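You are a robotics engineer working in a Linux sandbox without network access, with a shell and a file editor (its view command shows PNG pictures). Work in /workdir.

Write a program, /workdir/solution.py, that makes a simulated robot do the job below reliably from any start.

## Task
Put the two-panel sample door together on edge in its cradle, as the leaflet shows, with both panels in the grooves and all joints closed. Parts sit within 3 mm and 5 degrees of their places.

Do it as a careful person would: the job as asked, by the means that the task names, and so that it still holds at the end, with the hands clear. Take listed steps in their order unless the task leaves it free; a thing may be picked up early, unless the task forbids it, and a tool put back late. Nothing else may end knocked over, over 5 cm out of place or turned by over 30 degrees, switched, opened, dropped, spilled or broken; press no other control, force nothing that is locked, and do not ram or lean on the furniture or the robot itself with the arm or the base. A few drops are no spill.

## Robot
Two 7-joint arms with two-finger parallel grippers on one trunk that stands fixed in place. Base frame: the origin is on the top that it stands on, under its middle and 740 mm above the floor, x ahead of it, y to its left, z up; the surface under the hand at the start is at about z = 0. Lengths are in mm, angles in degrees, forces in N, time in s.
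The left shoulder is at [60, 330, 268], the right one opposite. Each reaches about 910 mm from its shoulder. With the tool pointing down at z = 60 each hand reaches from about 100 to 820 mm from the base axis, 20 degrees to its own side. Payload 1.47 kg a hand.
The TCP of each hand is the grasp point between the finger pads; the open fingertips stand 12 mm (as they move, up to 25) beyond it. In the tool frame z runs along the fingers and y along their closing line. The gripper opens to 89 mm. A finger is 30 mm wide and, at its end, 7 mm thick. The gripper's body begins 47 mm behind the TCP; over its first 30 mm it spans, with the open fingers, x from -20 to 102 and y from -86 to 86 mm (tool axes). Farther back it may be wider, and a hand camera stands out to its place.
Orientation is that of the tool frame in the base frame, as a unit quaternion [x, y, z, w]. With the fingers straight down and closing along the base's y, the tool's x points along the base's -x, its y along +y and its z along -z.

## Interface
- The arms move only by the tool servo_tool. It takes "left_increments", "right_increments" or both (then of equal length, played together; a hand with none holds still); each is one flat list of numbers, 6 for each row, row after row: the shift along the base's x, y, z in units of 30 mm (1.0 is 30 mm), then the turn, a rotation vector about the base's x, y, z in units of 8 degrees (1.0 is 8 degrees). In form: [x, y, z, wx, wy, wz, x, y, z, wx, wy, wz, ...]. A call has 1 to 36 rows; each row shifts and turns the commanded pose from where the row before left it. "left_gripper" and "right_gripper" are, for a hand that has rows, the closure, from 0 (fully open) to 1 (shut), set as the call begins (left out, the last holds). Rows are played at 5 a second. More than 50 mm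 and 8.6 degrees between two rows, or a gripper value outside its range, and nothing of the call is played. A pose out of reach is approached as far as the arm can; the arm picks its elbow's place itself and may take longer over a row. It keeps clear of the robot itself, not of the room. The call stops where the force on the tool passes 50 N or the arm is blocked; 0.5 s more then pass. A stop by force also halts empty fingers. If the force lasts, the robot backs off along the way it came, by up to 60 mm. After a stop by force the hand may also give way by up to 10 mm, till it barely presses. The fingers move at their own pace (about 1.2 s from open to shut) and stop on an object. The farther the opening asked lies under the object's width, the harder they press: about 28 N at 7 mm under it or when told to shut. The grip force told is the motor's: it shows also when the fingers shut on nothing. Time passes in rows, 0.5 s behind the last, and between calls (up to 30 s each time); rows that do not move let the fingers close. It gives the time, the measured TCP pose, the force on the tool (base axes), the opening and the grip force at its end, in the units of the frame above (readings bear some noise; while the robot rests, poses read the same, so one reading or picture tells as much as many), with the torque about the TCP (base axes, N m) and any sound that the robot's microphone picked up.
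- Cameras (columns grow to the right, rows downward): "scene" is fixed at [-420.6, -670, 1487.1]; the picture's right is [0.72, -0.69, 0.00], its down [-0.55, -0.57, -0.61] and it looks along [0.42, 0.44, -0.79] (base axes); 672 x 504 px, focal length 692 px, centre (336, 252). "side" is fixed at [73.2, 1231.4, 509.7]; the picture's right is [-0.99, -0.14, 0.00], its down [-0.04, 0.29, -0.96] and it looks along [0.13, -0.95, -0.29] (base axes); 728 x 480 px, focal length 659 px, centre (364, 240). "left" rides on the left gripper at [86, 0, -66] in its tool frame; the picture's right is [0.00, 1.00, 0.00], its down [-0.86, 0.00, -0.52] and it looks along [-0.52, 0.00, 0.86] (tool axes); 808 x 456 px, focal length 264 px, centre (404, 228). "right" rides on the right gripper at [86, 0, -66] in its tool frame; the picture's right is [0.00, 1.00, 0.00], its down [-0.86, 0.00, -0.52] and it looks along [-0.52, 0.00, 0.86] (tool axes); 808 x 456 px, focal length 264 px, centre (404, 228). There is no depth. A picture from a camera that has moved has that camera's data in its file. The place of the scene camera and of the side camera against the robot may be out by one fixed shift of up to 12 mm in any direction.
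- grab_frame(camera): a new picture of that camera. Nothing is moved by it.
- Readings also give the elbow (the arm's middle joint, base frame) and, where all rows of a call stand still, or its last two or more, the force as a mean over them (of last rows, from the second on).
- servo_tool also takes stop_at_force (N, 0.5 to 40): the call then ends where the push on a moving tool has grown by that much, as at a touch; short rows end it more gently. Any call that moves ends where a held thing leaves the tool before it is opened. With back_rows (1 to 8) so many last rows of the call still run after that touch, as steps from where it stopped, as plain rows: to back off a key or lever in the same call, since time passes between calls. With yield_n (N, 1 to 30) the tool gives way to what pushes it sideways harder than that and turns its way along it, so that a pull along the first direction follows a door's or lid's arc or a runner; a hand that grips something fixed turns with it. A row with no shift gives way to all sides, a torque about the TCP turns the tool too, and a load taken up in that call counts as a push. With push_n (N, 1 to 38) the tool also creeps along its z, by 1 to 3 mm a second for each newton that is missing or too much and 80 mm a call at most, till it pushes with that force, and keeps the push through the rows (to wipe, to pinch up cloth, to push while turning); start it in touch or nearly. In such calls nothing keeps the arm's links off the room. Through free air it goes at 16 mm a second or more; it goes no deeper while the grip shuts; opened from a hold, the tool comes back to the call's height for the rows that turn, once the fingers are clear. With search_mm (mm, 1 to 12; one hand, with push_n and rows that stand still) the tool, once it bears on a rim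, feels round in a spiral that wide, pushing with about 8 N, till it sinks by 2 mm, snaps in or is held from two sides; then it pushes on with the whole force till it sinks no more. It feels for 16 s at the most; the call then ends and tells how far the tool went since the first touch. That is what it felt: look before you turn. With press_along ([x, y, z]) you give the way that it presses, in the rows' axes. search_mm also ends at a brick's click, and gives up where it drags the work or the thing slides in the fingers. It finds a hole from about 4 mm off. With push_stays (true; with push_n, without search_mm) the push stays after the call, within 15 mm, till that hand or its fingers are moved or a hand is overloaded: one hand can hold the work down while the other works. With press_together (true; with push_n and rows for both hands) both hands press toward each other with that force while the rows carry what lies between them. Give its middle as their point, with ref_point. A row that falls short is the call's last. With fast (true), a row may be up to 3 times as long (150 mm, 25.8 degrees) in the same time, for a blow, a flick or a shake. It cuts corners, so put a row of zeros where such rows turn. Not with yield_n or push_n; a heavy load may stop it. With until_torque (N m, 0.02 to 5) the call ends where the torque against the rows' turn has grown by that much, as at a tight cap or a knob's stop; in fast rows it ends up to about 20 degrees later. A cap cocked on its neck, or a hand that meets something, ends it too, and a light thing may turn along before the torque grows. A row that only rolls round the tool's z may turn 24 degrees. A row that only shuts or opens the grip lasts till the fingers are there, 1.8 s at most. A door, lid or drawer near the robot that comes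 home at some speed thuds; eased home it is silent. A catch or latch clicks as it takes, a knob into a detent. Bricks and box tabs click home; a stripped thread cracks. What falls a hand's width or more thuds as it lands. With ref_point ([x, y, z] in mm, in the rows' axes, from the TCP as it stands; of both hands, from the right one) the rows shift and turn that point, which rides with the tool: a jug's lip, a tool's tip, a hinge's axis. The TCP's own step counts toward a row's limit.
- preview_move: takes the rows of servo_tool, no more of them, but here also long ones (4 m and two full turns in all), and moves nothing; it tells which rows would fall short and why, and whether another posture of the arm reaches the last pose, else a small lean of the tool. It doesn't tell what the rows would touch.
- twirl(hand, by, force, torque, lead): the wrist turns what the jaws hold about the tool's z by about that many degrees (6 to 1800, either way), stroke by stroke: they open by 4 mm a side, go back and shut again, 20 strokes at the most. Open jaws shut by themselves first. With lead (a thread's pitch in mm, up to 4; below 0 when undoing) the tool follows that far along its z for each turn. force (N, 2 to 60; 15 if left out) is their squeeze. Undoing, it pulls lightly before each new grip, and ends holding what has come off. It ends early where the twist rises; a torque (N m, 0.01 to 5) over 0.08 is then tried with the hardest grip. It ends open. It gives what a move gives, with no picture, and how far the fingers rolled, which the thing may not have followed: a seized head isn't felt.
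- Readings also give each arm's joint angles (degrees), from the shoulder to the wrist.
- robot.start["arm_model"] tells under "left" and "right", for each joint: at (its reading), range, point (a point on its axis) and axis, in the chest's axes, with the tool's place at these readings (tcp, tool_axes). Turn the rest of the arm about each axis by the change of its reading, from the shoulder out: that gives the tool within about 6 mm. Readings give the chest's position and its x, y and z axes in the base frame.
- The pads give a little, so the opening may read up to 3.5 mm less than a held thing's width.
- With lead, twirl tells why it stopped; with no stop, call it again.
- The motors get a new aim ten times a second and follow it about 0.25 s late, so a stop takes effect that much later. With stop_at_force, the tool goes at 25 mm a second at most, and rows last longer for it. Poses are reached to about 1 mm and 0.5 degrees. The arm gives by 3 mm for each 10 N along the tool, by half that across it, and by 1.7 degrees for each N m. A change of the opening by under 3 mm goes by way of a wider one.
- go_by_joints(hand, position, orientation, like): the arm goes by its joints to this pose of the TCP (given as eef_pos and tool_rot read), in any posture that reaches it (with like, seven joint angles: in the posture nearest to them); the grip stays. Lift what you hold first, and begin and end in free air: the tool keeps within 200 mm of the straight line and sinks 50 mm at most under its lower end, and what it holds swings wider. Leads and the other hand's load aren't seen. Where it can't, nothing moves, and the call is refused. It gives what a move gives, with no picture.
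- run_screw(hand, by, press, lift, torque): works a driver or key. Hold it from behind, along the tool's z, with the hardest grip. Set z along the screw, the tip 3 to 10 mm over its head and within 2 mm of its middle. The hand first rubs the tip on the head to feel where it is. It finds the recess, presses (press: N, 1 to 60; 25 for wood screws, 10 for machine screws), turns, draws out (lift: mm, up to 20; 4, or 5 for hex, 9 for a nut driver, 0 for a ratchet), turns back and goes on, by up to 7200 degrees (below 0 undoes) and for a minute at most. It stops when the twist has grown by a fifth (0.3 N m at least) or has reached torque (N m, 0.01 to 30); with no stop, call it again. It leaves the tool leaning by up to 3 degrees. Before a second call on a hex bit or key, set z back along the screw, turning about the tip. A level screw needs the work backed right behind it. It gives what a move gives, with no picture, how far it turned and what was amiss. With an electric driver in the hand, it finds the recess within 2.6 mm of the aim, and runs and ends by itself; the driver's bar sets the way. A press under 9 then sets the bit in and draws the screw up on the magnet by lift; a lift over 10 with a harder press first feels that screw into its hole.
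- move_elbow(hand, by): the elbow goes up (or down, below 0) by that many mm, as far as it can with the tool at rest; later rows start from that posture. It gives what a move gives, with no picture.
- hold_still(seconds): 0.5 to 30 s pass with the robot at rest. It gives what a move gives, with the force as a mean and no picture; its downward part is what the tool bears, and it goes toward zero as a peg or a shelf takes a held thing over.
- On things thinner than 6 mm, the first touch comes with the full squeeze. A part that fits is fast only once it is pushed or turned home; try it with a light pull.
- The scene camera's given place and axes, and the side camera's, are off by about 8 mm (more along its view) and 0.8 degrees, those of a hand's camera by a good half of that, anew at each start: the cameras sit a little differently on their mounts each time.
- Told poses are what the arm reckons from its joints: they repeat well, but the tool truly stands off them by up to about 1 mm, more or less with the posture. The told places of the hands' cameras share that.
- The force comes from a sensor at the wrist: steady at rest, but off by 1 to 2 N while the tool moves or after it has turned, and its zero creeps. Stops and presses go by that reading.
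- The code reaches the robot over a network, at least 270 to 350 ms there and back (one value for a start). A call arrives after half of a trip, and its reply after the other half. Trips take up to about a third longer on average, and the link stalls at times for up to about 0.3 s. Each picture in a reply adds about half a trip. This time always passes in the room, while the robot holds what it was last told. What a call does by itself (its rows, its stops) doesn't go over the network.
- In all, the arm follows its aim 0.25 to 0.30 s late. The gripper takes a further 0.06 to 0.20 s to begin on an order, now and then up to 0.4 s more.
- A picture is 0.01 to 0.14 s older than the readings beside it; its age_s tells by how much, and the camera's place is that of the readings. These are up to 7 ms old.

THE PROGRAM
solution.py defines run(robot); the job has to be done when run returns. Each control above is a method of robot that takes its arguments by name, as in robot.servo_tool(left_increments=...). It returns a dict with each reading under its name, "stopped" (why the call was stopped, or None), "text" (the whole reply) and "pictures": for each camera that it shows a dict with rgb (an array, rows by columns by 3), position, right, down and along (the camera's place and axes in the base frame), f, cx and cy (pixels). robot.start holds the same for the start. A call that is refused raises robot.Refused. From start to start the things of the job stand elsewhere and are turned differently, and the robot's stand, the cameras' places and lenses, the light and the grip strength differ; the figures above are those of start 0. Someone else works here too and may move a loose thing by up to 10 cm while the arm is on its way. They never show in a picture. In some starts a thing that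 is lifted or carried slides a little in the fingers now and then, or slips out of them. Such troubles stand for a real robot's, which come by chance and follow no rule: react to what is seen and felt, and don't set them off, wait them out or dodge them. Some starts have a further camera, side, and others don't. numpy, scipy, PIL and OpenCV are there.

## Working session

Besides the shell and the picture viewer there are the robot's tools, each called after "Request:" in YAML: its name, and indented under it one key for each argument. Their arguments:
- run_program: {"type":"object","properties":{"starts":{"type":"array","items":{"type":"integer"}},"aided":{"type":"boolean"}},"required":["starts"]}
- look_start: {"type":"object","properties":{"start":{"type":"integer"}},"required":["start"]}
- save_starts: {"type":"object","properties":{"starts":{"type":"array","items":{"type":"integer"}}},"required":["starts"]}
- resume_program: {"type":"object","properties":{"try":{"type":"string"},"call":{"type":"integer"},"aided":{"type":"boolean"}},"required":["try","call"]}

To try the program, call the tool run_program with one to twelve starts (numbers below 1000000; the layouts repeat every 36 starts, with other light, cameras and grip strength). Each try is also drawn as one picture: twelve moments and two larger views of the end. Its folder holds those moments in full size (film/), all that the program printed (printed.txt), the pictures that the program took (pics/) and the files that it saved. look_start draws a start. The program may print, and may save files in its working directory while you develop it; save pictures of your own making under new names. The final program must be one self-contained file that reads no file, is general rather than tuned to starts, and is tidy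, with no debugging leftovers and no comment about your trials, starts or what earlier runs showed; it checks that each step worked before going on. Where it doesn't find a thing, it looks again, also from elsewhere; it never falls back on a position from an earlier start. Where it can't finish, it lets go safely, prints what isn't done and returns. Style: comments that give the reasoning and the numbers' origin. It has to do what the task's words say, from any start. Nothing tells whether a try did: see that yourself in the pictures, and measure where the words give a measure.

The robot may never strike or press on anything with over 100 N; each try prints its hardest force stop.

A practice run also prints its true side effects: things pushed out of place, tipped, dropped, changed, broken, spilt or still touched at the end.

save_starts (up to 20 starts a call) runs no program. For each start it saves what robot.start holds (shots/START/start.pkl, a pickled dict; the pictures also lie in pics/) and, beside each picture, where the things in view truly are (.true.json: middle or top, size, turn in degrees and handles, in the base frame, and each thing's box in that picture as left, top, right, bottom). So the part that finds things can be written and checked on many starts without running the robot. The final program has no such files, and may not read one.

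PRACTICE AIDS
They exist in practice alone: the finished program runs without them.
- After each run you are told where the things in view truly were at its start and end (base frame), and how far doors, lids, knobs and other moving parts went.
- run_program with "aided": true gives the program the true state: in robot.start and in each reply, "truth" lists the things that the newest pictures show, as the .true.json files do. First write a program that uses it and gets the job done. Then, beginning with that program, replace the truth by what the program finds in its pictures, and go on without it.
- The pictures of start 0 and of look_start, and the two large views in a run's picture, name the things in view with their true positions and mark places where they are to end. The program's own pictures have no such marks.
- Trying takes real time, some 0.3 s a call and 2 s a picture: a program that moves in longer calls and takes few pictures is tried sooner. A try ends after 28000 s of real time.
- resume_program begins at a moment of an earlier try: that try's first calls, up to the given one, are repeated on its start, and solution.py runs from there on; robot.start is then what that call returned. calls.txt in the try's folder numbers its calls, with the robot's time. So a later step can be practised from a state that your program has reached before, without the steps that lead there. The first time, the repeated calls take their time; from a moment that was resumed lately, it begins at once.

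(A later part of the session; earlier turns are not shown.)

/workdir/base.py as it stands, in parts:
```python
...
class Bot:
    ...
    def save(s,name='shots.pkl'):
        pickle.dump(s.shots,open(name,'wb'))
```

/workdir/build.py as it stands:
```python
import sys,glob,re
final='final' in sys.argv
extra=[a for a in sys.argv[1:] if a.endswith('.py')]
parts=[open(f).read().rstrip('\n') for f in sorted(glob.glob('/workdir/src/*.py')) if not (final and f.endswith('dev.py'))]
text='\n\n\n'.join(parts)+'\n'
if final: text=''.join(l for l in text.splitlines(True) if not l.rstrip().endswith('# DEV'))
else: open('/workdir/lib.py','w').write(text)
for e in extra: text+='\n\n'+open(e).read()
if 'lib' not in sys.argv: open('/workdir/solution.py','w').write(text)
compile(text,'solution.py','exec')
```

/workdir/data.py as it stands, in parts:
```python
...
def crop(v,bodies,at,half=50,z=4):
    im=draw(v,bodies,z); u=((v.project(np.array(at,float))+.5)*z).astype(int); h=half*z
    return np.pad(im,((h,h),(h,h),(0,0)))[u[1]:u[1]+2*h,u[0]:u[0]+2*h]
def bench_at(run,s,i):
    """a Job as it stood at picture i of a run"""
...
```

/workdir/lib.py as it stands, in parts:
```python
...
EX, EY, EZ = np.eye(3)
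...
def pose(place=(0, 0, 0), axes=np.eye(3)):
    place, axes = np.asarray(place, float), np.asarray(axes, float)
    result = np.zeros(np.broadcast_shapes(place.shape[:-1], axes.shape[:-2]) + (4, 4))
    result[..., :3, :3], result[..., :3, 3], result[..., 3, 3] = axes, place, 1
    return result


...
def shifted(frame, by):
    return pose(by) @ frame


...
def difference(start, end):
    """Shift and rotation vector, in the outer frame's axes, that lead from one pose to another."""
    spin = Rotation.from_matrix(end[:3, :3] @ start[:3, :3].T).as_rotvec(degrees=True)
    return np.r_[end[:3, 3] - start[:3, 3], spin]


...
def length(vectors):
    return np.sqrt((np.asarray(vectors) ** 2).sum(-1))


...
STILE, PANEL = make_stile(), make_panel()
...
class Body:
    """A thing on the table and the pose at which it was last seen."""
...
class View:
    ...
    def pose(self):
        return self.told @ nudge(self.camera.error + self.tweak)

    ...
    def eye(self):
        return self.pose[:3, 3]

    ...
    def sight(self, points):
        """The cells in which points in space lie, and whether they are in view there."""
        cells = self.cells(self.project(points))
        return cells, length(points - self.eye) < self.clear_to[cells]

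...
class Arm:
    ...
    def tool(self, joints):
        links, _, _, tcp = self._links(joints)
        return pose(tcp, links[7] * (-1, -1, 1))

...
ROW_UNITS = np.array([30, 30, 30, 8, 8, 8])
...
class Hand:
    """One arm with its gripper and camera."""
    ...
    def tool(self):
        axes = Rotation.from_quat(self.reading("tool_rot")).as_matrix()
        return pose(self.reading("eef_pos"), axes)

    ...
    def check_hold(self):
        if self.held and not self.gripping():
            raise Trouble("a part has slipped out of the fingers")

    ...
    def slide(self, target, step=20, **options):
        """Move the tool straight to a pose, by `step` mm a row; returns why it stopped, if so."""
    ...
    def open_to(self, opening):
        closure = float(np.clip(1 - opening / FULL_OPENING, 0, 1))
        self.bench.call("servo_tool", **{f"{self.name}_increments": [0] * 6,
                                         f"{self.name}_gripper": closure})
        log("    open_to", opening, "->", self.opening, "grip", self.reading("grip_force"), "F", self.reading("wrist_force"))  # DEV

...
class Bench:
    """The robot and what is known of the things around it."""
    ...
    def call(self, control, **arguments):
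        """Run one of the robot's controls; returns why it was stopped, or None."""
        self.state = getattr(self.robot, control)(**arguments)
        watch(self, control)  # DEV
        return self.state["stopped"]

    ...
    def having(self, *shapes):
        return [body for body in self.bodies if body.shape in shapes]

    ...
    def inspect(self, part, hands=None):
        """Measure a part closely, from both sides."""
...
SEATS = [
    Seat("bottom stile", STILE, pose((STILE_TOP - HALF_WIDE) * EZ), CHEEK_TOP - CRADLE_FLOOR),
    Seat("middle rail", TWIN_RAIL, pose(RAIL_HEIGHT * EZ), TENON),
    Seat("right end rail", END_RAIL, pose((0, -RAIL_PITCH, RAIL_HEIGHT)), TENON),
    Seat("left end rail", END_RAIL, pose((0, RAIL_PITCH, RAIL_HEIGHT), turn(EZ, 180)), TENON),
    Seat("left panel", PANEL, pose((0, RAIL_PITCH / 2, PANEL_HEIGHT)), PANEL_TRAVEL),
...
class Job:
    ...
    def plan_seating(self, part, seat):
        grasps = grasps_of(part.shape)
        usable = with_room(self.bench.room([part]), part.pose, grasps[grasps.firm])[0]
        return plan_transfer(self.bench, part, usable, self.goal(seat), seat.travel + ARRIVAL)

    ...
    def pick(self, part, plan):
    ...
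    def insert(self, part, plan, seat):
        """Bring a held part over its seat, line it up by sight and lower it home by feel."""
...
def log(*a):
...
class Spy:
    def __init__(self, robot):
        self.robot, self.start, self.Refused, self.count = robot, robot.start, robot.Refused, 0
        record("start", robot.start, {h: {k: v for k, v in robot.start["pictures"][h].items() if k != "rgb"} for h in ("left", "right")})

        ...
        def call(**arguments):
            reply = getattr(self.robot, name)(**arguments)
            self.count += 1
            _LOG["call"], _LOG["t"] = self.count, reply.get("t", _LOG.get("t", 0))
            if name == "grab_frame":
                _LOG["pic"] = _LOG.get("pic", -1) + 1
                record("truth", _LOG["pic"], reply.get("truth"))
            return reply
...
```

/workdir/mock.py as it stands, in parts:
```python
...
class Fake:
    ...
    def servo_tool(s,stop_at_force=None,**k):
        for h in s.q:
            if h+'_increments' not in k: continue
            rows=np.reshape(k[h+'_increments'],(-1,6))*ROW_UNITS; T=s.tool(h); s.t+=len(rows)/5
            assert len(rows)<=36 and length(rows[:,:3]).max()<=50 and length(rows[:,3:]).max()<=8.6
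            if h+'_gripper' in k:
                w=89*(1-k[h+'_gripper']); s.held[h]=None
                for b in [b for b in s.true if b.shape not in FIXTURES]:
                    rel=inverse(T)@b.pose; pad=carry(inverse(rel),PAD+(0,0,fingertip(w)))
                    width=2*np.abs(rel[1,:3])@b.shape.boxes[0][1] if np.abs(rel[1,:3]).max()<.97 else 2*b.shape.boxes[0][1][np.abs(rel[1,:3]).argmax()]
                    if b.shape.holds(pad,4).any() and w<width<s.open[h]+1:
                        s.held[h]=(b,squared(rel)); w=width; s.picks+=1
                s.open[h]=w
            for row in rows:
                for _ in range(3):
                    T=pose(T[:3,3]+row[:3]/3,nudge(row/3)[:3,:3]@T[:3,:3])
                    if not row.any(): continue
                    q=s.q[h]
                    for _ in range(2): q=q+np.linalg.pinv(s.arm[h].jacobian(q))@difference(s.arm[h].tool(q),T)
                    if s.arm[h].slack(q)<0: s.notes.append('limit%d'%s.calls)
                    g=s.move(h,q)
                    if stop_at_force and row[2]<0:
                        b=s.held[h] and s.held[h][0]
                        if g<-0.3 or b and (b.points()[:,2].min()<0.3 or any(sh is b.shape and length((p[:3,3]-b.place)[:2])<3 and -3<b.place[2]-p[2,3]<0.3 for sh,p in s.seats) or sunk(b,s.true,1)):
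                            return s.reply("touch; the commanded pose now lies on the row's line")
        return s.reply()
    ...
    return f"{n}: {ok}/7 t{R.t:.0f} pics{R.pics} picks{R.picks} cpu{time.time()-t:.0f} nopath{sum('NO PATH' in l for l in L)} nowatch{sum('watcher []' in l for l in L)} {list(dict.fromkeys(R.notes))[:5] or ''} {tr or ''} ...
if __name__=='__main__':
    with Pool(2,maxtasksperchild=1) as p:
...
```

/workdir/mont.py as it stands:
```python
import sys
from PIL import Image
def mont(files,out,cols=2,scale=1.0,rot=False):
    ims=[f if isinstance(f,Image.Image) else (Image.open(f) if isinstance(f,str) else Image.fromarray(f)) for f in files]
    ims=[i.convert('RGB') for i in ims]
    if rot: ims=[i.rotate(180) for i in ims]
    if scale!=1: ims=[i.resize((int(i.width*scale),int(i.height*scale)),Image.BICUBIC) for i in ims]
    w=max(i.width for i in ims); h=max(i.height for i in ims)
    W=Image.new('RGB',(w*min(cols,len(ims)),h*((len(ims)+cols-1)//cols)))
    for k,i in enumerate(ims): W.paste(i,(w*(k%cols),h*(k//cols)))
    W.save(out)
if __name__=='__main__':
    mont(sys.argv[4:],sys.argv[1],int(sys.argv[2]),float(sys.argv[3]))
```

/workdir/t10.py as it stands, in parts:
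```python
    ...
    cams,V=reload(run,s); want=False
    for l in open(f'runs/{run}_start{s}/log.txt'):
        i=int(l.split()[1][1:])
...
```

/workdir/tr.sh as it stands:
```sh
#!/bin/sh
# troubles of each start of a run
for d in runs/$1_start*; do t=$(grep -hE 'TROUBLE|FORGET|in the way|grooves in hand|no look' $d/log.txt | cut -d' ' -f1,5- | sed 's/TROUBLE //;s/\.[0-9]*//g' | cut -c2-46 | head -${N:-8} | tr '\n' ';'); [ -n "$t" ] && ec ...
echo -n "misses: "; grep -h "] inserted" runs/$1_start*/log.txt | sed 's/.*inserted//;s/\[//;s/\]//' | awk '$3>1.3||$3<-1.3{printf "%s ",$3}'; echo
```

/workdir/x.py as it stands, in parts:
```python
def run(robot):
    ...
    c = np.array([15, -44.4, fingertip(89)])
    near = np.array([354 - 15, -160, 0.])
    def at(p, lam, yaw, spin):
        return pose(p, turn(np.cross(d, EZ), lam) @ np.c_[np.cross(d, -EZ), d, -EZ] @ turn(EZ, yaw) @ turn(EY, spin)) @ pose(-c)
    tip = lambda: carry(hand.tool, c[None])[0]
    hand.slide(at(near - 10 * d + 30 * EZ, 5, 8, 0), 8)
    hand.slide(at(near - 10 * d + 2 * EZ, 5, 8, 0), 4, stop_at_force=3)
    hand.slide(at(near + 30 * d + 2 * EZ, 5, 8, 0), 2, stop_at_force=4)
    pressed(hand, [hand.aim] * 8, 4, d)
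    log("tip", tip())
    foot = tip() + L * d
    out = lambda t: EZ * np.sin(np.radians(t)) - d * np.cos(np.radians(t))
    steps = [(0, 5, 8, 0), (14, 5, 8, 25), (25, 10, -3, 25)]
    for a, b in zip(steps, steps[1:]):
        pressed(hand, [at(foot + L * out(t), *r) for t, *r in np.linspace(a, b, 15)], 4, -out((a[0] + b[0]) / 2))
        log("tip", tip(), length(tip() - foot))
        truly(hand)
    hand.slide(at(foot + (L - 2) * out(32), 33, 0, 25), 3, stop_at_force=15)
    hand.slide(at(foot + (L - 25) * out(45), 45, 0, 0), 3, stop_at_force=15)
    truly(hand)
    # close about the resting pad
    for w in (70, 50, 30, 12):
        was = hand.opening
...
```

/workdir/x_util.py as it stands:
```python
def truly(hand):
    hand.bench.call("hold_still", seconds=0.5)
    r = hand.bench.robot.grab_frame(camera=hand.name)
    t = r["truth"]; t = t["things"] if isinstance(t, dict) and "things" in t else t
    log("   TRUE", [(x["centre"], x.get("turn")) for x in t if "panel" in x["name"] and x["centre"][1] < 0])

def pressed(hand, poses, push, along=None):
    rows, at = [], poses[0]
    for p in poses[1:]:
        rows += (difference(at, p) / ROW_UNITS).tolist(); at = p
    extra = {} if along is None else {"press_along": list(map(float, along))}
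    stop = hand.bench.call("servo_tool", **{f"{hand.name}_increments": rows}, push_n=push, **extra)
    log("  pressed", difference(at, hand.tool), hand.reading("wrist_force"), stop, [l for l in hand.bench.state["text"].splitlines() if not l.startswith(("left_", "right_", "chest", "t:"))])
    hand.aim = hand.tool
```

```bash
cd /workdir && grep -v "leg\|doubt\|surveyed\|text" runs/024_start10/log.txt | cut -d' ' -f1,5- | cut -c1-200 | grep -v "^.c[1-2] "; python3 - <<'E'
from data import *
fs=sorted(glob.glob('runs/024_start10/pics/*right.png'))[-4:]
ims=[np.array(Image.open(f).convert('RGB'))[100:420,244:564] for f in fs]
Image.fromarray(np.hstack(ims)).save('v/a.png')
E
```

```text
[c3 slide right [ 0. 40. 0. 0. 0. 0.] left [-0.7 11. 0.2 0.1 0.1 -0.1] F [ 0. -0.3 0.2] open 88.70 stopped in row 18 (right hand): the force on the tool changed by as much as was asked; the commanded 
[c4 pressed [ 0.97 0.8 -0.23 -0.3 -0.1 0.08] [ 1.2 -3.4 0.4] None ["right joints allow a turn about the tool's z of: [0.0, -360.0]"]
[c4 tip [ 340.05 -140.35 1.94]
[c5 pressed [-0.69 3.54 -0.51 -0.07 -0.32 0.07] [-0.3 0.6 -0.1] None ["right joints allow a turn about the tool's z of: [0.0, -360.0]"]
[c5 tip [ 339.45 -133.4 29.41] 112.46
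[c7 TRUE [([358.0, -79.0, 3.0], None)]
[c8 pressed [-1.05 26.5 -8.39 0.03 0.22 -0.14] [-0.1 0.2 -0.2] None ["right joints allow a turn about the tool's z of: [10.0, -360.0]"]
[c8 tip [ 338.85 -102.93 42.62] 88.50
[c10 TRUE [([358.0, -79.0, 3.0], None)]
[c11 slide right [ 3.4 -27.3 35.4 23. 0.9 -2.7] left [ 0.7 0.5 -0.3 -0. 0. -0.3] F [0.1 0.2 0.2] open 88.70
[c12 slide right [ -3.8 20.4 15.8 11.8 -19.5 -15.8] left [ 0.1 0.8 -0.4 -0. 0.4 0. ] F [ 0.8 -0.6 0.4] open 88.70
[c14 TRUE [([358.0, -79.0, 3.0], None)]
[c19 open_to 0 -> 0.00 grip 22.6 F [-0.2 -0.4 0.4]
[c20 slide right [ 0. -28.3 28.3 0. 0. 0. ] left [-0. 0.7 -1.2 -0. 0.3 -0. ] F [ 0.1 -0.4 0.4] open 0.00
[c22 TRUE [([358.0, -79.0, 3.0], None)]
```

View /workdir/v/a.png

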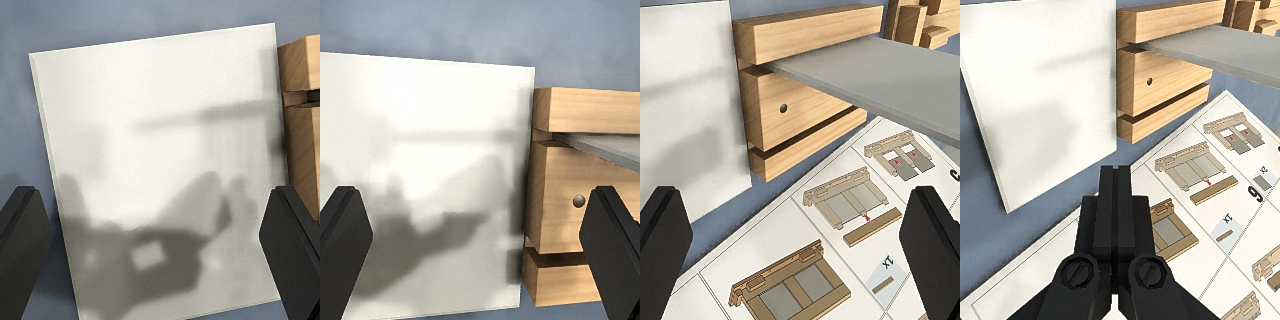

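```bash
cd /workdir && python3 - <<'E'
s=open('x.py').read()
s=s.replace('''    pressed(hand, [hand.aim] * 8, 4, d)
''','''    for _ in range(2):
        hand.slide(shifted(hand.aim, -3 * d + 12 * EX), 2)
        hand.slide(shifted(hand.aim, 10 * d), 2, stop_at_force=6)
    pressed(hand, [hand.aim] * 8, 7, d)
''').replace("15)], 4, -out","15)], 7, -out")
open('x.py','w').write(s)
s=open('x_util.py').read().replace('"left_", "right_"','"left", "right"'); open('x_util.py','w').write(s)
E
python3 build.py x_state.py x_util.py x.py
```

```text
(no output)
```

Request:
resume_program:
  try: "020_start10"
  call: 139
  aided: true

```text
start 10: the program ran to its end; ended at 365 s after 26 calls; force stops 0; side effects: sd panel2 is still touched; picture: runs/025_start10/film.png
truly, at the start (base frame, mm): grooved door stile middle [259.0, 621.0, 23.0], turned -90.0 degrees; grooved door stile middle [201.0, 161.0, 23.0], turned -107.0 degrees; door end rail middle [422.0, 661.0, 36.0], turned -17.0 degrees; twin-grooved door rail middle [193.0, 494.0, 10.0], turned -2.0 degrees; door end rail middle [60.0, 508.0, 10.0], turned -53.0 degrees; small primed panel middle [320.0, 50.0, 78.0], turned -90.0 degrees; small primed panel middle [390.0, 50.0, 78.0], turned -90.0 degrees; leaflet middle [557.0, 30.0, 133.0], turned -83.0 degrees
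truly, at the end (base frame, mm): grooved door stile middle [259.0, 621.0, 23.0], turned -90.0 degrees; grooved door stile middle [201.0, 161.0, 23.0], turned -107.0 degrees; door end rail middle [422.0, 661.0, 36.0], turned -17.0 degrees; twin-grooved door rail middle [193.0, 494.0, 10.0], turned -2.0 degrees; door end rail middle [60.0, 508.0, 10.0], turned -53.0 degrees; small primed panel middle [326.0, 50.0, 78.0], turned -90.0 degrees; small primed panel middle [349.0, -87.0, 75.0], turned 90.0 degrees; leaflet middle [557.0, 30.0, 133.0], turned -83.0 degrees; drilled jig plate middle [324.0, -375.0, 16.0], turned -90.0 degrees; thick washer middle [240.0, -395.0, 24.0], turned -90.0 degrees; thick washer middle [240.0, -445.0, 24.0], turned -90.0 degrees
```

```bash
cd /workdir && grep -v "leg\|doubt\|surveyed\|text" runs/025_start10/log.txt | cut -d' ' -f1,5- | cut -c1-130 | grep -v "^.c[1-6] "; python3 - <<'E'
from data import *
fs=sorted(glob.glob('runs/025_start10/pics/*right.png'))[-4:]
ims=[np.array(Image.open(f).convert('RGB'))[100:420,244:564] for f in fs]
Image.fromarray(np.hstack(ims)).save('v/a.png')
E
```

```text
[c7 slide right [ 0. 10. 0. 0. 0. 0.] left [-0.2 9.1 0.2 0.2 -0. 0. ] F [-0.7 -1.4 0.7] open 88.70 stopped in row 4 (right hand): 
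[c8 pressed [ 0.27 0.3 -0.53 -0.4 0.02 -0.03] [-1.4 -7.1 1.2] None []
[c8 tip [ 363.24 -135.94 1.77]
[c9 pressed [-0.18 -0.27 0.16 -0.45 0.08 -0.18] [-1.9 -7.9 1.4] None []
[c9 tip [ 362.92 -132.75 30.35] 116.38
[c11 TRUE [([358.0, -77.0, 17.0], None)]
[c12 pressed [-0.73 3.89 0.49 0.19 -0.04 0.03] [-0.3 -0.5 -0.6] None []
[c12 tip [ 362.54 -121.15 51.12] 112.61
[c14 TRUE [([354.0, -71.0, 32.0], None)]
[c15 slide right [ 3.1 -4.7 26.5 22.8 1.2 -2.8] left [-0.4 0.5 1.5 0.2 0.1 0. ] F [-0.2 0. 0.2] open 88.70
[c16 slide right [ -3.8 20.4 15.8 11.8 -19.5 -15.8] left [-0.3 1.8 1.1 0.1 -0.3 0. ] F [ 0.3 -0.7 0.1] open 88.70
[c18 TRUE [([350.0, -61.0, 43.0], None)]
[c23 open_to 0 -> 6.50 grip 27.2 F [-0.7 -2.7 0. ]
[c24 slide right [ 0. -28.3 28.3 0. 0. 0. ] left [ 0.1 1.1 1.1 0.2 -0.2 -0.1] F [ 0.6 -0.7 -0.5] open 5.90
[c26 TRUE [([349.0, -87.0, 75.0], None)]
```

View /workdir/v/a.png

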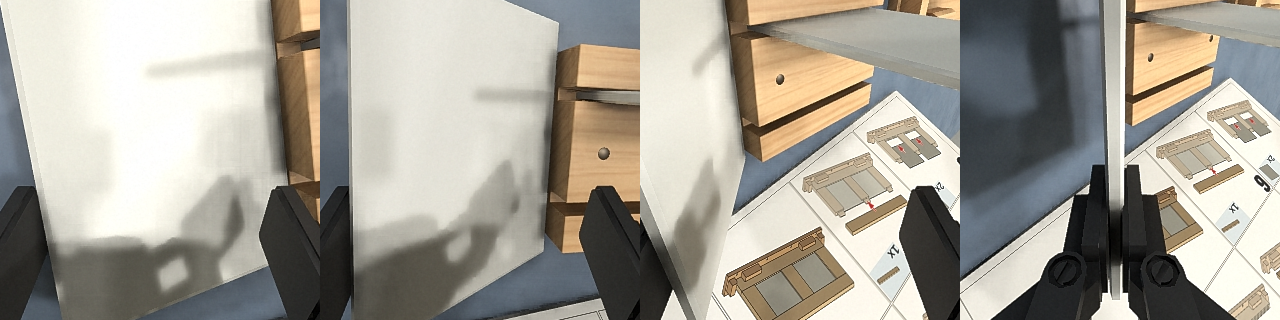

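```bash
cd /workdir && cp x.py keep/x_raise_ok.py; for r in 016_start67 017_start45 017_start51 017_start52 017_start58 017_start62; do echo $r; grep -B5 "TROUBLE a part has slipped" runs/$r/log.txt | grep -E "leg|slide|text" | sed -E 's/left_tool_rot.*//; s/left \[.*//; s/ \[ ?-?[0-9]+\.( +-?[0-9]+\.){6}\]//' | cut -d' ' -f3,5- | cut -c1-130; done
```

```text
016_start67
t815 slide right [ 2.7 -0. -69.9 0. -0. 0. ] 
t823 slide right [-2.7 0. 69.9 0. 0. 0. ] 
t828 text {'heard': 'thud'} t: 828.0 left_eef_pos: [137.4, 619.2, 437.3] 
t828 leg right [ 320. -244. 433.] off 27 open 0.00 stopped (right hand): the held thing left the tool; the commanded pose is now t
017_start45
t271 leg right [362. -22. 370.] off 0 open 43.20
t275 leg right [241. 300. 111.] off 1 open 43.20
t280 slide right [ -0.6 -0. -70. 0. 0. 0. ] 
t288 slide right [ 0.6 0. 70. 0. 0. 0. ] 
t569 slide right [ -0.4 0.1 -70. -0. -0. -0. ] 
t576 slide right [ 0.4 -0.1 70. 0. -0. 0. ] 
t578 leg right [285. 102. 163.] off 1 open 44.80
t580 leg right [534. 233. 98.] off 1 open 41.20
017_start51
t227 leg 
t232 slide 
t240 slide 
017_start52
t243 slide 
t250 slide 
t252 text {} t: 252.7 left_eef_pos: [331.8, -24.9, 115.2] 
t252 leg 
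017_start58
t329 slide 
t336 slide 
t339 text {} t: 339.6 left_eef_pos: [405.6, 240.3, 147.9] 
t339 leg 
017_start62
t338 leg 
t343 slide 
t350 text {} t: 350.0 left_eef_pos: [460.2, 76.8, 63.6] 
t350 slide 
```

```bash
cd /workdir && cat > x_inject.py <<'E'
# practice only: let a carried panel go, to rehearse the recovery
DROPS = {"left": 2, "done": []}
_leg = Hand.leg
def leg(self, start, end):
    if self.held and self.held.shape is PANEL and DROPS["left"] and not getattr(self.held, "again", False) and self.held.fresh:
        DROPS["left"] -= 1
        rng = np.random.default_rng(int(abs(self.camera.error[0]) * 1e6) + DROPS["left"])
        f = rng.uniform(0, 0.85)
        for k in (0.5, 1):
            _leg(self, self.joints, start + k * f * (end - start))
        ahead = self.arm.tool(start + (f + 0.15) * (end - start))
        six = difference(self.aim, ahead); six /= max(1, length(six[:3]) / 80, length(six[3:]) / 24)
        self.bench.call("servo_tool", **{f"{self.name}_increments": (six / 4 / ROW_UNITS).tolist() * 4, f"{self.name}_gripper": 0.88})
        self.aim = self.tool
        log("INJECTED", f, (self.tool @ self.grip)[:3, 3])
        self.bench.call("hold_still", seconds=0.5)
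        self.open_to(0)
        self.check_hold()
        return False
    return _leg(self, start, end)
Hand.leg = leg
Body.fresh = False
_survey = Bench.survey
def survey(self):
    _survey(self)
    for p in self.having(PANEL): p.fresh = True
Bench.survey = survey
E
cat > x.py <<'E'
_advance = Job.advance
class Done(Exception): pass
def advance(self, seat):
    if seat.shape is not PANEL:
        return _advance(self, seat)
    bench = self.bench
    for p in bench.having(PANEL):
        if not p.fresh: log("LANDED", p.place, "normal", p.pose[:3, 0], "long", p.pose[:3, 2])
    fresh = [p for p in bench.having(PANEL) if p.fresh]
    if not fresh: raise Done
    bench.inspect(fresh[0])
    plan = self.plan_seating(fresh[0], SEATS[6 - DROPS["left"]])
    if not plan: raise Done
    self.pick(fresh[0], plan); self.insert(fresh[0], plan, seat)
Job.advance = advance
_run = run
def run(robot):
    with contextlib.suppress(Done): _run(robot)
E
python3 build.py x_inject.py x.py
```

```text
(no output)
```

Request:
run_program:
  starts: [11,12,32,33,35,0,4,8,17,20,26,28]
  aided: true

```text
start 11: the program ran to its end; ended at 1158 s after 524 calls; force stops 0; side effects: none; picture: runs/026_start11/film.png
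truly, at the start (base frame, mm): grooved door stile middle [160.0, 66.0, 23.0], turned -75.0 degrees; grooved door stile middle [255.0, -209.0, 23.0], turned -87.0 degrees; door end rail middle [572.0, 214.0, 10.0], turned -24.0 degrees; twin-grooved door rail middle [479.0, 386.0, 10.0], turned 128.0 degrees; door end rail middle [537.0, -4.0, 10.0], turned 81.0 degrees; small primed panel middle [321.0, -350.0, 78.0], turned -90.0 degrees; small primed panel middle [390.0, -350.0, 78.0], turned -90.0 degrees; leaflet middle [542.0, -336.0, 133.0], turned -99.0 degrees
truly, at the end (base frame, mm): grooved door stile middle [325.0, -30.0, 35.0], turned -90.0 degrees; grooved door stile middle [255.0, -209.0, 23.0], turned -87.0 degrees; door end rail middle [325.0, 117.0, 122.0], turned -90.0 degrees; twin-grooved door rail middle [325.0, -30.0, 122.0], turned -91.0 degrees; door end rail middle [325.0, -178.0, 122.0], turned 91.0 degrees; small primed panel middle [344.0, -504.0, 3.0], turned 175.0 degrees; small primed panel middle [383.0, -326.0, 29.0], turned -98.0 degrees

start 12: the program ran to its end; ended at 2917 s after 1437 calls; force stops 0; side effects: none; picture: runs/026_start12/film.png
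truly, at the start (base frame, mm): grooved door stile middle [112.0, 717.0, 23.0], turned -133.0 degrees; grooved door stile middle [230.0, 231.0, 23.0], turned -75.0 degrees; door end rail middle [575.0, 695.0, 10.0], turned -55.0 degrees; twin-grooved door rail middle [179.0, 495.0, 10.0], turned -47.0 degrees; door end rail middle [461.0, 612.0, 10.0], turned -116.0 degrees; small primed panel middle [320.0, 150.0, 78.0], turned -90.0 degrees; small primed panel middle [389.0, 150.0, 78.0], turned -90.0 degrees; leaflet middle [526.0, 338.0, 133.0], turned -90.0 degrees; drilled jig plate middle [324.0, -275.0, 16.0], turned -90.0 degrees
truly, at the end (base frame, mm): grooved door stile middle [325.0, 470.0, 35.0], turned -90.0 degrees; grooved door stile middle [230.0, 231.0, 23.0], turned -75.0 degrees; door end rail middle [325.0, 618.0, 122.0], turned -90.0 degrees; twin-grooved door rail middle [325.0, 470.0, 122.0], turned 90.0 degrees; door end rail middle [113.0, 764.0, 10.0], turned 0.0 degrees; small primed panel middle [320.0, 150.0, 78.0], turned -90.0 degrees; small primed panel middle [398.0, 288.0, 32.0], turned -90.0 degrees
Giving up: a part is no longer where it was.
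Not in place: right end rail, left panel, right panel, top stile.

start 32: the program ran to its end; ended at 1247 s after 557 calls; force stops 0; side effects: none; picture: runs/026_start32/film.png
truly, at the start (base frame, mm): grooved door stile middle [112.0, 574.0, 23.0], turned 67.0 degrees; grooved door stile middle [217.0, 134.0, 23.0], turned -84.0 degrees; door end rail middle [413.0, 369.0, 10.0], turned -176.0 degrees; twin-grooved door rail middle [549.0, 498.0, 10.0], turned -45.0 degrees; door end rail middle [419.0, 560.0, 10.0], turned -122.0 degrees; small primed panel middle [320.0, 50.0, 78.0], turned -90.0 degrees; small primed panel middle [390.0, 50.0, 78.0], turned -90.0 degrees; leaflet middle [578.0, 187.0, 133.0], turned -87.0 degrees
truly, at the end (base frame, mm): grooved door stile middle [325.0, 371.0, 35.0], turned 90.0 degrees; grooved door stile middle [217.0, 134.0, 23.0], turned -84.0 degrees; door end rail middle [326.0, 223.0, 122.0], turned 90.0 degrees; twin-grooved door rail middle [325.0, 371.0, 122.0], turned 90.0 degrees; door end rail middle [325.0, 518.0, 122.0], turned -90.0 degrees; small primed panel middle [328.0, 46.0, 78.0], turned -90.0 degrees; small primed panel middle [466.0, 7.0, 29.0], turned -179.0 degrees; leaflet middle [578.0, 187.0, 133.0], turned -86.0 degrees

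start 33: the program ran to its end; ended at 1114 s after 541 calls; force stops 0; side effects: none; picture: runs/026_start33/film.png
truly, at the start (base frame, mm): grooved door stile middle [629.0, 476.0, 23.0], turned 75.0 degrees; grooved door stile middle [160.0, 174.0, 23.0], turned -94.0 degrees; door end rail middle [385.0, 727.0, 28.0], turned -119.0 degrees; twin-grooved door rail middle [155.0, 683.0, 10.0], turned -51.0 degrees; door end rail middle [173.0, 468.0, 10.0], turned 22.0 degrees; small primed panel middle [320.0, 50.0, 78.0], turned -90.0 degrees; small primed panel middle [390.0, 50.0, 78.0], turned -90.0 degrees; leaflet middle [536.0, 3.0, 133.0], turned -94.0 degrees
truly, at the end (base frame, mm): grooved door stile middle [325.0, 371.0, 35.0], turned -90.0 degrees; grooved door stile middle [156.0, 175.0, 23.0], turned -92.0 degrees; door end rail middle [325.0, 518.0, 122.0], turned -90.0 degrees; twin-grooved door rail middle [325.0, 371.0, 122.0], turned 90.0 degrees; door end rail middle [325.0, 223.0, 122.0], turned 90.0 degrees; small primed panel middle [357.0, 51.0, 84.0], turned -90.0 degrees; small primed panel middle [392.0, 50.0, 78.0], turned -90.0 degrees; leaflet middle [536.0, 3.0, 133.0], turned -94.0 degrees

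start 35: the program ran to its end; ended at 751 s after 346 calls; force stops 0; side effects: none; picture: runs/026_start35/film.png
truly, at the start (base frame, mm): grooved door stile middle [219.0, 265.0, 23.0], turned -76.0 degrees; grooved door stile middle [158.0, -88.0, 23.0], turned -67.0 degrees; door end rail middle [337.0, 316.0, 36.0], turned 14.0 degrees; twin-grooved door rail middle [587.0, 235.0, 10.0], turned 132.0 degrees; door end rail middle [503.0, 68.0, 10.0], turned -45.0 degrees; small primed panel middle [320.0, -300.0, 78.0], turned -90.0 degrees; small primed panel middle [390.0, -300.0, 78.0], turned -90.0 degrees; leaflet middle [571.0, -284.0, 133.0], turned -78.0 degrees
truly, at the end (base frame, mm): grooved door stile middle [325.0, 20.0, 35.0], turned 90.0 degrees; grooved door stile middle [158.0, -88.0, 23.0], turned -67.0 degrees; door end rail middle [325.0, 167.0, 122.0], turned -90.0 degrees; twin-grooved door rail middle [326.0, 20.0, 122.0], turned 90.0 degrees; door end rail middle [325.0, -127.0, 122.0], turned 90.0 degrees; small primed panel middle [373.0, -450.0, 3.0], turned 180.0 degrees; small primed panel middle [382.0, -306.0, 78.0], turned -90.0 degrees; leaflet middle [571.0, -284.0, 133.0], turned -78.0 degrees; drilled jig plate middle [324.0, -725.0, 16.0], turned -90.0 degrees

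start 0: the program ran to its end; ended at 1088 s after 499 calls; force stops 0; side effects: sd panel2 was dropped, not set down; sd panel1 was dropped, not set down; picture: runs/026_start0/film.png
truly, at the start (base frame, mm): grooved door stile middle [170.0, 212.0, 23.0], turned -82.0 degrees; grooved door stile middle [262.0, -175.0, 23.0], turned -89.0 degrees; door end rail middle [451.0, 292.0, 16.0], turned 80.0 degrees; twin-grooved door rail middle [533.0, 228.0, 10.0], turned 172.0 degrees; door end rail middle [373.0, 219.0, 86.0], turned 73.0 degrees; small primed panel middle [320.0, -250.0, 78.0], turned -90.0 degrees; small primed panel middle [390.0, -250.0, 78.0], turned -90.0 degrees; leaflet middle [579.0, -181.0, 133.0], turned -99.0 degrees; drilled jig plate middle [324.0, -675.0, 16.0], turned -90.0 degrees
truly, at the end (base frame, mm): grooved door stile middle [325.0, 70.0, 35.0], turned 90.0 degrees; grooved door stile middle [262.0, -175.0, 23.0], turned -89.0 degrees; door end rail middle [325.0, 217.0, 122.0], turned -91.0 degrees; twin-grooved door rail middle [325.0, 70.0, 122.0], turned 90.0 degrees; door end rail middle [326.0, -77.0, 122.0], turned 90.0 degrees; small primed panel middle [382.0, -381.0, 17.0], turned -107.0 degrees; small primed panel middle [423.0, -45.0, 58.0], turned 174.0 degrees; leaflet middle [579.0, -181.0, 133.0], turned -99.0 degrees

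start 4: the program ran to its end; ended at 1084 s after 507 calls; force stops 0; side effects: none; picture: runs/026_start4/film.png
truly, at the start (base frame, mm): grooved door stile middle [252.0, 142.0, 23.0], turned -94.0 degrees; grooved door stile middle [230.0, -316.0, 23.0], turned -94.0 degrees; door end rail middle [101.0, -129.0, 10.0], turned 166.0 degrees; twin-grooved door rail middle [554.0, 29.0, 10.0], turned 126.0 degrees; door end rail middle [432.0, -105.0, 12.0], turned 67.0 degrees; small primed panel middle [321.0, -400.0, 78.0], turned -90.0 degrees; small primed panel middle [390.0, -400.0, 78.0], turned -90.0 degrees; leaflet middle [619.0, -372.0, 133.0], turned -91.0 degrees
truly, at the end (base frame, mm): grooved door stile middle [325.0, -80.0, 35.0], turned 90.0 degrees; grooved door stile middle [230.0, -316.0, 23.0], turned -94.0 degrees; door end rail middle [325.0, 68.0, 122.0], turned -90.0 degrees; twin-grooved door rail middle [325.0, -80.0, 122.0], turned 90.0 degrees; door end rail middle [325.0, -227.0, 122.0], turned 90.0 degrees; small primed panel middle [340.0, -399.0, 88.0], turned -90.0 degrees; small primed panel middle [451.0, -386.0, 20.0], turned -92.0 degrees

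start 8: the program ran to its end; ended at 1156 s after 529 calls; force stops 0; side effects: none; picture: runs/026_start8/film.png
truly, at the start (base frame, mm): grooved door stile middle [207.0, 244.0, 23.0], turned -90.0 degrees; grooved door stile middle [176.0, -195.0, 23.0], turned -77.0 degrees; door end rail middle [403.0, 413.0, 10.0], turned 48.0 degrees; twin-grooved door rail middle [86.0, 171.0, 10.0], turned -135.0 degrees; door end rail middle [397.0, 146.0, 10.0], turned 12.0 degrees; small primed panel middle [270.0, -300.0, 78.0], turned -90.0 degrees; small primed panel middle [340.0, -300.0, 78.0], turned -90.0 degrees; leaflet middle [503.0, -245.0, 133.0], turned -84.0 degrees
truly, at the end (base frame, mm): grooved door stile middle [275.0, 20.0, 35.0], turned 90.0 degrees; grooved door stile middle [176.0, -195.0, 23.0], turned -77.0 degrees; door end rail middle [275.0, -128.0, 122.0], turned 90.0 degrees; twin-grooved door rail middle [275.0, 20.0, 122.0], turned 90.0 degrees; door end rail middle [275.0, 168.0, 122.0], turned -90.0 degrees; small primed panel middle [268.0, -296.0, 78.0], turned -90.0 degrees; small primed panel middle [352.0, -312.0, 29.0], turned -86.0 degrees; leaflet middle [504.0, -245.0, 133.0], turned -84.0 degrees

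start 17: the program ran to its end; ended at 1251 s after 562 calls; force stops 0; side effects: sd panel1 was dropped, not set down; sd panel2 was dropped, not set down; picture: runs/026_start17/film.png
truly, at the start (base frame, mm): grooved door stile middle [121.0, 36.0, 23.0], turned -94.0 degrees; grooved door stile middle [197.0, -205.0, 23.0], turned -88.0 degrees; door end rail middle [361.0, -18.0, 10.0], turned -2.0 degrees; twin-grooved door rail middle [532.0, 219.0, 23.0], turned -114.0 degrees; door end rail middle [509.0, 284.0, 10.0], turned 91.0 degrees; small primed panel middle [271.0, -350.0, 78.0], turned -90.0 degrees; small primed panel middle [340.0, -350.0, 78.0], turned -90.0 degrees; leaflet middle [503.0, -353.0, 133.0], turned -102.0 degrees
truly, at the end (base frame, mm): grooved door stile middle [275.0, -31.0, 35.0], turned -90.0 degrees; grooved door stile middle [197.0, -205.0, 23.0], turned -88.0 degrees; door end rail middle [275.0, -179.0, 122.0], turned 90.0 degrees; twin-grooved door rail middle [275.0, -30.0, 122.0], turned 90.0 degrees; door end rail middle [276.0, 116.0, 122.0], turned -90.0 degrees; small primed panel middle [377.0, -186.0, 8.0], turned -7.0 degrees; small primed panel middle [474.0, -244.0, 81.0], turned -79.0 degrees

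start 20: the program ran to its end; ended at 758 s after 347 calls; force stops 0; side effects: none; picture: runs/026_start20/film.png
truly, at the start (base frame, mm): grooved door stile middle [190.0, 542.0, 23.0], turned -132.0 degrees; grooved door stile middle [151.0, 132.0, 23.0], turned -97.0 degrees; door end rail middle [472.0, 328.0, 10.0], turned -85.0 degrees; twin-grooved door rail middle [229.0, 277.0, 10.0], turned -4.0 degrees; door end rail middle [536.0, 554.0, 10.0], turned -7.0 degrees; small primed panel middle [320.0, -50.0, 78.0], turned -90.0 degrees; small primed panel middle [390.0, -50.0, 78.0], turned -90.0 degrees; leaflet middle [588.0, 49.0, 133.0], turned -99.0 degrees
truly, at the end (base frame, mm): grooved door stile middle [325.0, 270.0, 35.0], turned 90.0 degrees; grooved door stile middle [151.0, 132.0, 23.0], turned -97.0 degrees; door end rail middle [325.0, 122.0, 122.0], turned 90.0 degrees; twin-grooved door rail middle [325.0, 270.0, 122.0], turned 90.0 degrees; door end rail middle [325.0, 418.0, 122.0], turned -89.0 degrees; small primed panel middle [386.0, -181.0, 3.0], turned -88.0 degrees; small primed panel middle [392.0, -49.0, 78.0], turned -90.0 degrees; leaflet middle [588.0, 49.0, 133.0], turned -99.0 degrees; thick washer middle [240.0, -545.0, 24.0], turned -90.0 degrees; thick washer middle [240.0, -495.0, 24.0], turned -90.0 degrees

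start 26: the program ran to its end; ended at 970 s after 444 calls; force stops 0; side effects: none; picture: runs/026_start26/film.png
truly, at the start (base frame, mm): grooved door stile middle [118.0, 88.0, 23.0], turned 74.0 degrees; grooved door stile middle [181.0, -318.0, 23.0], turned -98.0 degrees; door end rail middle [366.0, -6.0, 10.0], turned -177.0 degrees; twin-grooved door rail middle [459.0, 71.0, 10.0], turned -9.0 degrees; door end rail middle [319.0, 352.0, 10.0], turned 82.0 degrees; small primed panel middle [271.0, -400.0, 78.0], turned -90.0 degrees; small primed panel middle [340.0, -400.0, 78.0], turned -90.0 degrees; leaflet middle [490.0, -396.0, 133.0], turned -81.0 degrees
truly, at the end (base frame, mm): grooved door stile middle [275.0, -80.0, 35.0], turned -90.0 degrees; grooved door stile middle [181.0, -318.0, 23.0], turned -98.0 degrees; door end rail middle [275.0, -227.0, 122.0], turned 90.0 degrees; twin-grooved door rail middle [275.0, -80.0, 122.0], turned 90.0 degrees; door end rail middle [275.0, 68.0, 122.0], turned -91.0 degrees; small primed panel middle [270.0, -390.0, 78.0], turned -90.0 degrees; small primed panel middle [420.0, -502.0, 46.0], turned -171.0 degrees

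start 28: the program ran to its end; ended at 751 s after 344 calls; force stops 0; side effects: none; picture: runs/026_start28/film.png
truly, at the start (base frame, mm): grooved door stile middle [17.0, 606.0, 23.0], turned -83.0 degrees; grooved door stile middle [172.0, 201.0, 23.0], turned -99.0 degrees; door end rail middle [220.0, 748.0, 32.0], turned 105.0 degrees; twin-grooved door rail middle [198.0, 831.0, 10.0], turned -54.0 degrees; door end rail middle [137.0, 694.0, 14.0], turned -167.0 degrees; small primed panel middle [270.0, 100.0, 78.0], turned -90.0 degrees; small primed panel middle [339.0, 100.0, 78.0], turned -90.0 degrees; leaflet middle [531.0, 223.0, 133.0], turned -87.0 degrees
truly, at the end (base frame, mm): grooved door stile middle [275.0, 421.0, 35.0], turned -90.0 degrees; grooved door stile middle [172.0, 201.0, 23.0], turned -99.0 degrees; door end rail middle [275.0, 568.0, 122.0], turned -90.0 degrees; twin-grooved door rail middle [275.0, 421.0, 122.0], turned -90.0 degrees; door end rail middle [275.0, 274.0, 122.0], turned 90.0 degrees; small primed panel middle [315.0, 112.0, 92.0], turned -90.0 degrees; small primed panel middle [342.0, 100.0, 78.0], turned -90.0 degrees; leaflet middle [531.0, 223.0, 133.0], turned -87.0 degrees
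```

```bash
cd /workdir; N=14 ./tr.sh 026 | cut -c1-620; grep -H "LANDED" runs/026*/log.txt | sed 's/runs.026_start//;s/.log.txt//' | cut -d' ' -f1,6- | cut -c1-110
```

```text
0: c133 == advance middle rail endrail [450 292 ;c201 grooves in hand 1 [1 0];c207 grooves in hand 0 [1 0];c213 grooves in hand 1 [1 0];c358 a part has slipped out of the fingers;c359 FORGET panel [ 298 -224 262];c481 a part has slipped out of the fingers;c482 FORGET panel [ 404 -140 254];
11: c286 a part has slipped out of the fingers;c287 FORGET panel [ 418 -280 182];c407 a part has slipped out of the fingers;c408 FORGET panel [ 362 -330 204];
12: c48 no look at [325 470 0] [-0 0 0];c233 grooves in hand 0 [-1 0];c325 a part has slipped out of the fingers;c326 FORGET panel [415 270 302];c341 FORGET endrail [324 322 121];c378 FORGET twin [325 470 121];c448 == advance middle rail endrail [318 324 ;c782 the right end rail doesn't go in;c1002 the right end rail doesn't go in;c1030 == advance right end rail panel [346 50;c1037 FORGET panel [346 506 189];c1037 a part is no longer where it was;c1225 the right end rail doesn't go in;c1388 the right end rail doesn't go in;
17: c154 grooves in hand 1 [3 0];c159 grooves in hand 1 [4 0];c205 grooves in hand 0 [-0 0];c212 grooves in hand 1 [-0 1];c219 grooves in hand 0 [-0 1];c266 grooves in hand 0 [0 0];c271 grooves in hand 1 [0 1];c276 grooves in hand 0 [0 1];c323 a part has slipped out of the fingers;c324 FORGET panel [ 394 -322 248];c463 a part has slipped out of the fingers;c464 FORGET panel [ 376 -295 296];
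20: c179 grooves in hand 1 [1 1];c329 a part has slipped out of the fingers;c330 FORGET panel [339 -33 220];c345 FORGET panel [389 -49 79];
26: c133 FORGET twin [459 71 10];c133 a part is no longer where it was;c307 a part has slipped out of the fingers;c308 FORGET panel [ 275 -401 186];c347 a part has slipped out of the fingers;c348 FORGET panel [ 348 -361 250];
28: c48 no look at [274 419 0] [-0 0 0];c200 grooves in hand 0 [-1 0];c289 a part has slipped out of the fingers;c290 FORGET panel [292 121 230];c342 FORGET panel [339 100 79];
32: c157 grooves in hand 0 [2 0];c234 a part has slipped out of the fingers;c235 FORGET endrail [150 720 80];c257 FORGET rail [150 710 10];c257 a part is no longer where it was;c298 a part has slipped out of the fingers;c299 FORGET endrail [408 258 249];c314 FORGET panel [320 49 78];c464 a part has slipped out of the fingers;c465 FORGET panel [428 199 235];
33: c83 no look at [628 476 21 ] [ 0 -0 0];c205 a part has slipped out of the fingers;c206 FORGET endrail [398 340 263 ];c250 a part has slipped out of the fingers;c251 FORGET endrail [390 740 66];c268 FORGET stile [160 174 22];c297 FORGET rail [298 287 67];c297 a part is no longer where it was;c403 grooves in hand 0 [-1 0];c511 a part has slipped out of the fingers;c512 FORGET panel [317 56 253];
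35: c284 a part has slipped out of the fingers;c285 FORGET panel [ 400 -281 182];c326 a part has slipped out of the fingers;c327 FORGET panel [ 304 -281 234];
4: c137 FORGET twin [553 29 9];c137 a part is no longer where it was;c192 grooves in hand 0 [0 0];c373 a part has slipped out of the fingers;c374 FORGET panel [ 321 -397 185];c411 a part has slipped out of the fingers;c412 FORGET panel [ 406 -352 191];
8: c181 grooves in hand 1 [1 0];c219 FORGET endrail [396 146 9];c219 a part is no longer where it was;c266 grooves in hand 0 [-1 1];c270 grooves in hand 0 [-1 1];c324 grooves in hand 0 [-0 1];c343 the right arm finds no clear way;c392 a part has slipped out of the fingers;c393 FORGET panel [ 278 -291 179];c432 a part has slipped out of the fingers;c433 FORGET panel [ 356 -249 201];
misses: -7.02 31.41 34.69 32.02 33.38 29.14 30.77 30.83 30.83 27.02 26.33 26.32 30.18 31.78 32.15 31.56 32.75 29.4 31.9 31.21 31.25 32.2 30.87 31.61 32.07 31.67 31.32 29.29 31.22 30.58 30.73 20.41 29.23 6.66 6.65 6.61 20.63 20.13 5.66 2.88 -1.7 -2.44 5.78 21.14 1.88 7.16 
0:[c497 [423.47 -45.71 58.78] normal [-0.99 0.11 -0. ] long [ 0.11 0.99 -0. ]
0:[c497 [397.86 -43.65 64.83] normal [-0.88 0.1 0.46] long [0.11 0.99 0. ]
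11:[c520 [ 343.04 -503.33 4.59] normal [ 0. -0. -1.] long [-0.09 -1. 0. ]
20:[c345 [391.65 -47.78 77.75] normal [ 1. 0. -0.08] long [ 0.08 -0. 1. ]
20:[c345 [ 385.64 -179.11 3.45] normal [ 0.01 -0.02 1. ] long [-1. -0.03 0.01]
26:[c326 [ 269.79 -389.42 78.56] normal [1. 0. 0.06] long [-0.06 0. 1. ]
26:[c442 [ 269.79 -389.42 78.56] normal [1. 0. 0.06] long [-0.06 0. 1. ]
28:[c342 [341.24 100.84 79.31] normal [ 1. 0. -0.08] long [ 0.08 -0. 1. ]
28:[c342 [314.8 112.24 92.65] normal [ 0.91 0. -0.42] long [-0.42 -0. -0.91]
32:[c438 [328.18 46.68 78.49] normal [-1. 0. 0.08] long [ 0.08 -0. 1. ]
32:[c557 [328.18 46.68 78.49] normal [-1. 0. 0.08] long [ 0.08 -0. 1. ]
33:[c527 [357.57 51.19 86.67] normal [-0.87 -0. 0.5 ] long [ 0.5 -0. 0.87]
35:[c300 [ 381.56 -305.4 78.14] normal [-1. -0. -0.08] long [-0.08 -0. 1. ]
35:[c345 [ 381.56 -305.4 78.14] normal [-1. -0. -0.08] long [-0.08 -0. 1. ]
35:[c345 [ 371.76 -448.99 4.06] normal [ 0.01 -0.01 1. ] long [-0.01 -1. -0.01]
4:[c390 [ 338.99 -397.49 88.66] normal [ 0.97 -0. -0.25] long [-0.25 -0. -0.97]
4:[c506 [ 338.99 -397.49 88.66] normal [ 0.97 -0. -0.25] long [-0.25 -0. -0.97]
8:[c411 [ 268.67 -295.79 78.25] normal [1. 0. 0.08] long [-0.08 0. 1. ]
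8:[c528 [ 268.67 -295.79 78.25] normal [1. 0. 0.08] long [-0.08 0. 1. ]
```

```bash
cd /workdir && cat > drops.py <<'E'
from data import *
# (run, start, true centres of the panels at the end, which drop)
CASES=[('016',67,(466,-425,49),-1),('026',11,(344,-504,3),0),('026',11,(383,-326,29),1),('026',12,(398,288,32),0),('026',32,(466,7,29),-1),('026',33,(357,51,84),-1),
('026',35,(373,-450,3),1),('026',0,(382,-381,17),0),('026',0,(423,-45,58),1),('026',4,(340,-399,88),0),('026',4,(451,-386,20),1),('026',8,(352,-312,29),1),
('026',17,(377,-186,8),1),('026',17,(474,-244,81),1),('026',20,(386,-181,3),0),('026',26,(420,-502,46),1),('026',28,(315,112,92),0)]
def case(k):
    run,s,c,which=CASES[k]
    L=open(f'runs/{run}_start{s}/log.txt').read().splitlines()
    ps=[int(l.split()[1][1:]) for l,m in zip(L,L[1:]) if 'has slipped' in l for _ in [0] if any('FORGET panel' in x for x in L[L.index(l):L.index(l)+4])]
    p=ps[which]+1
    job,V=bench_at(run,s,p)
    return job,V[p:p+5],V[p+5:p+29],np.array(c,float)
if __name__=='__main__':
    ims=[]
    for k in range(len(CASES)):
        job,V,more,c=case(k)
        v=max(V,key=lambda v:-v.eye[0]-1000*(not v.sight(c)[1]))
        ims.append(crop(v,[],c,half=85,z=1))
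    mont(ims,'v/a.png',6,1.3)
E
python3 drops.py
```

```text
(no output)
```

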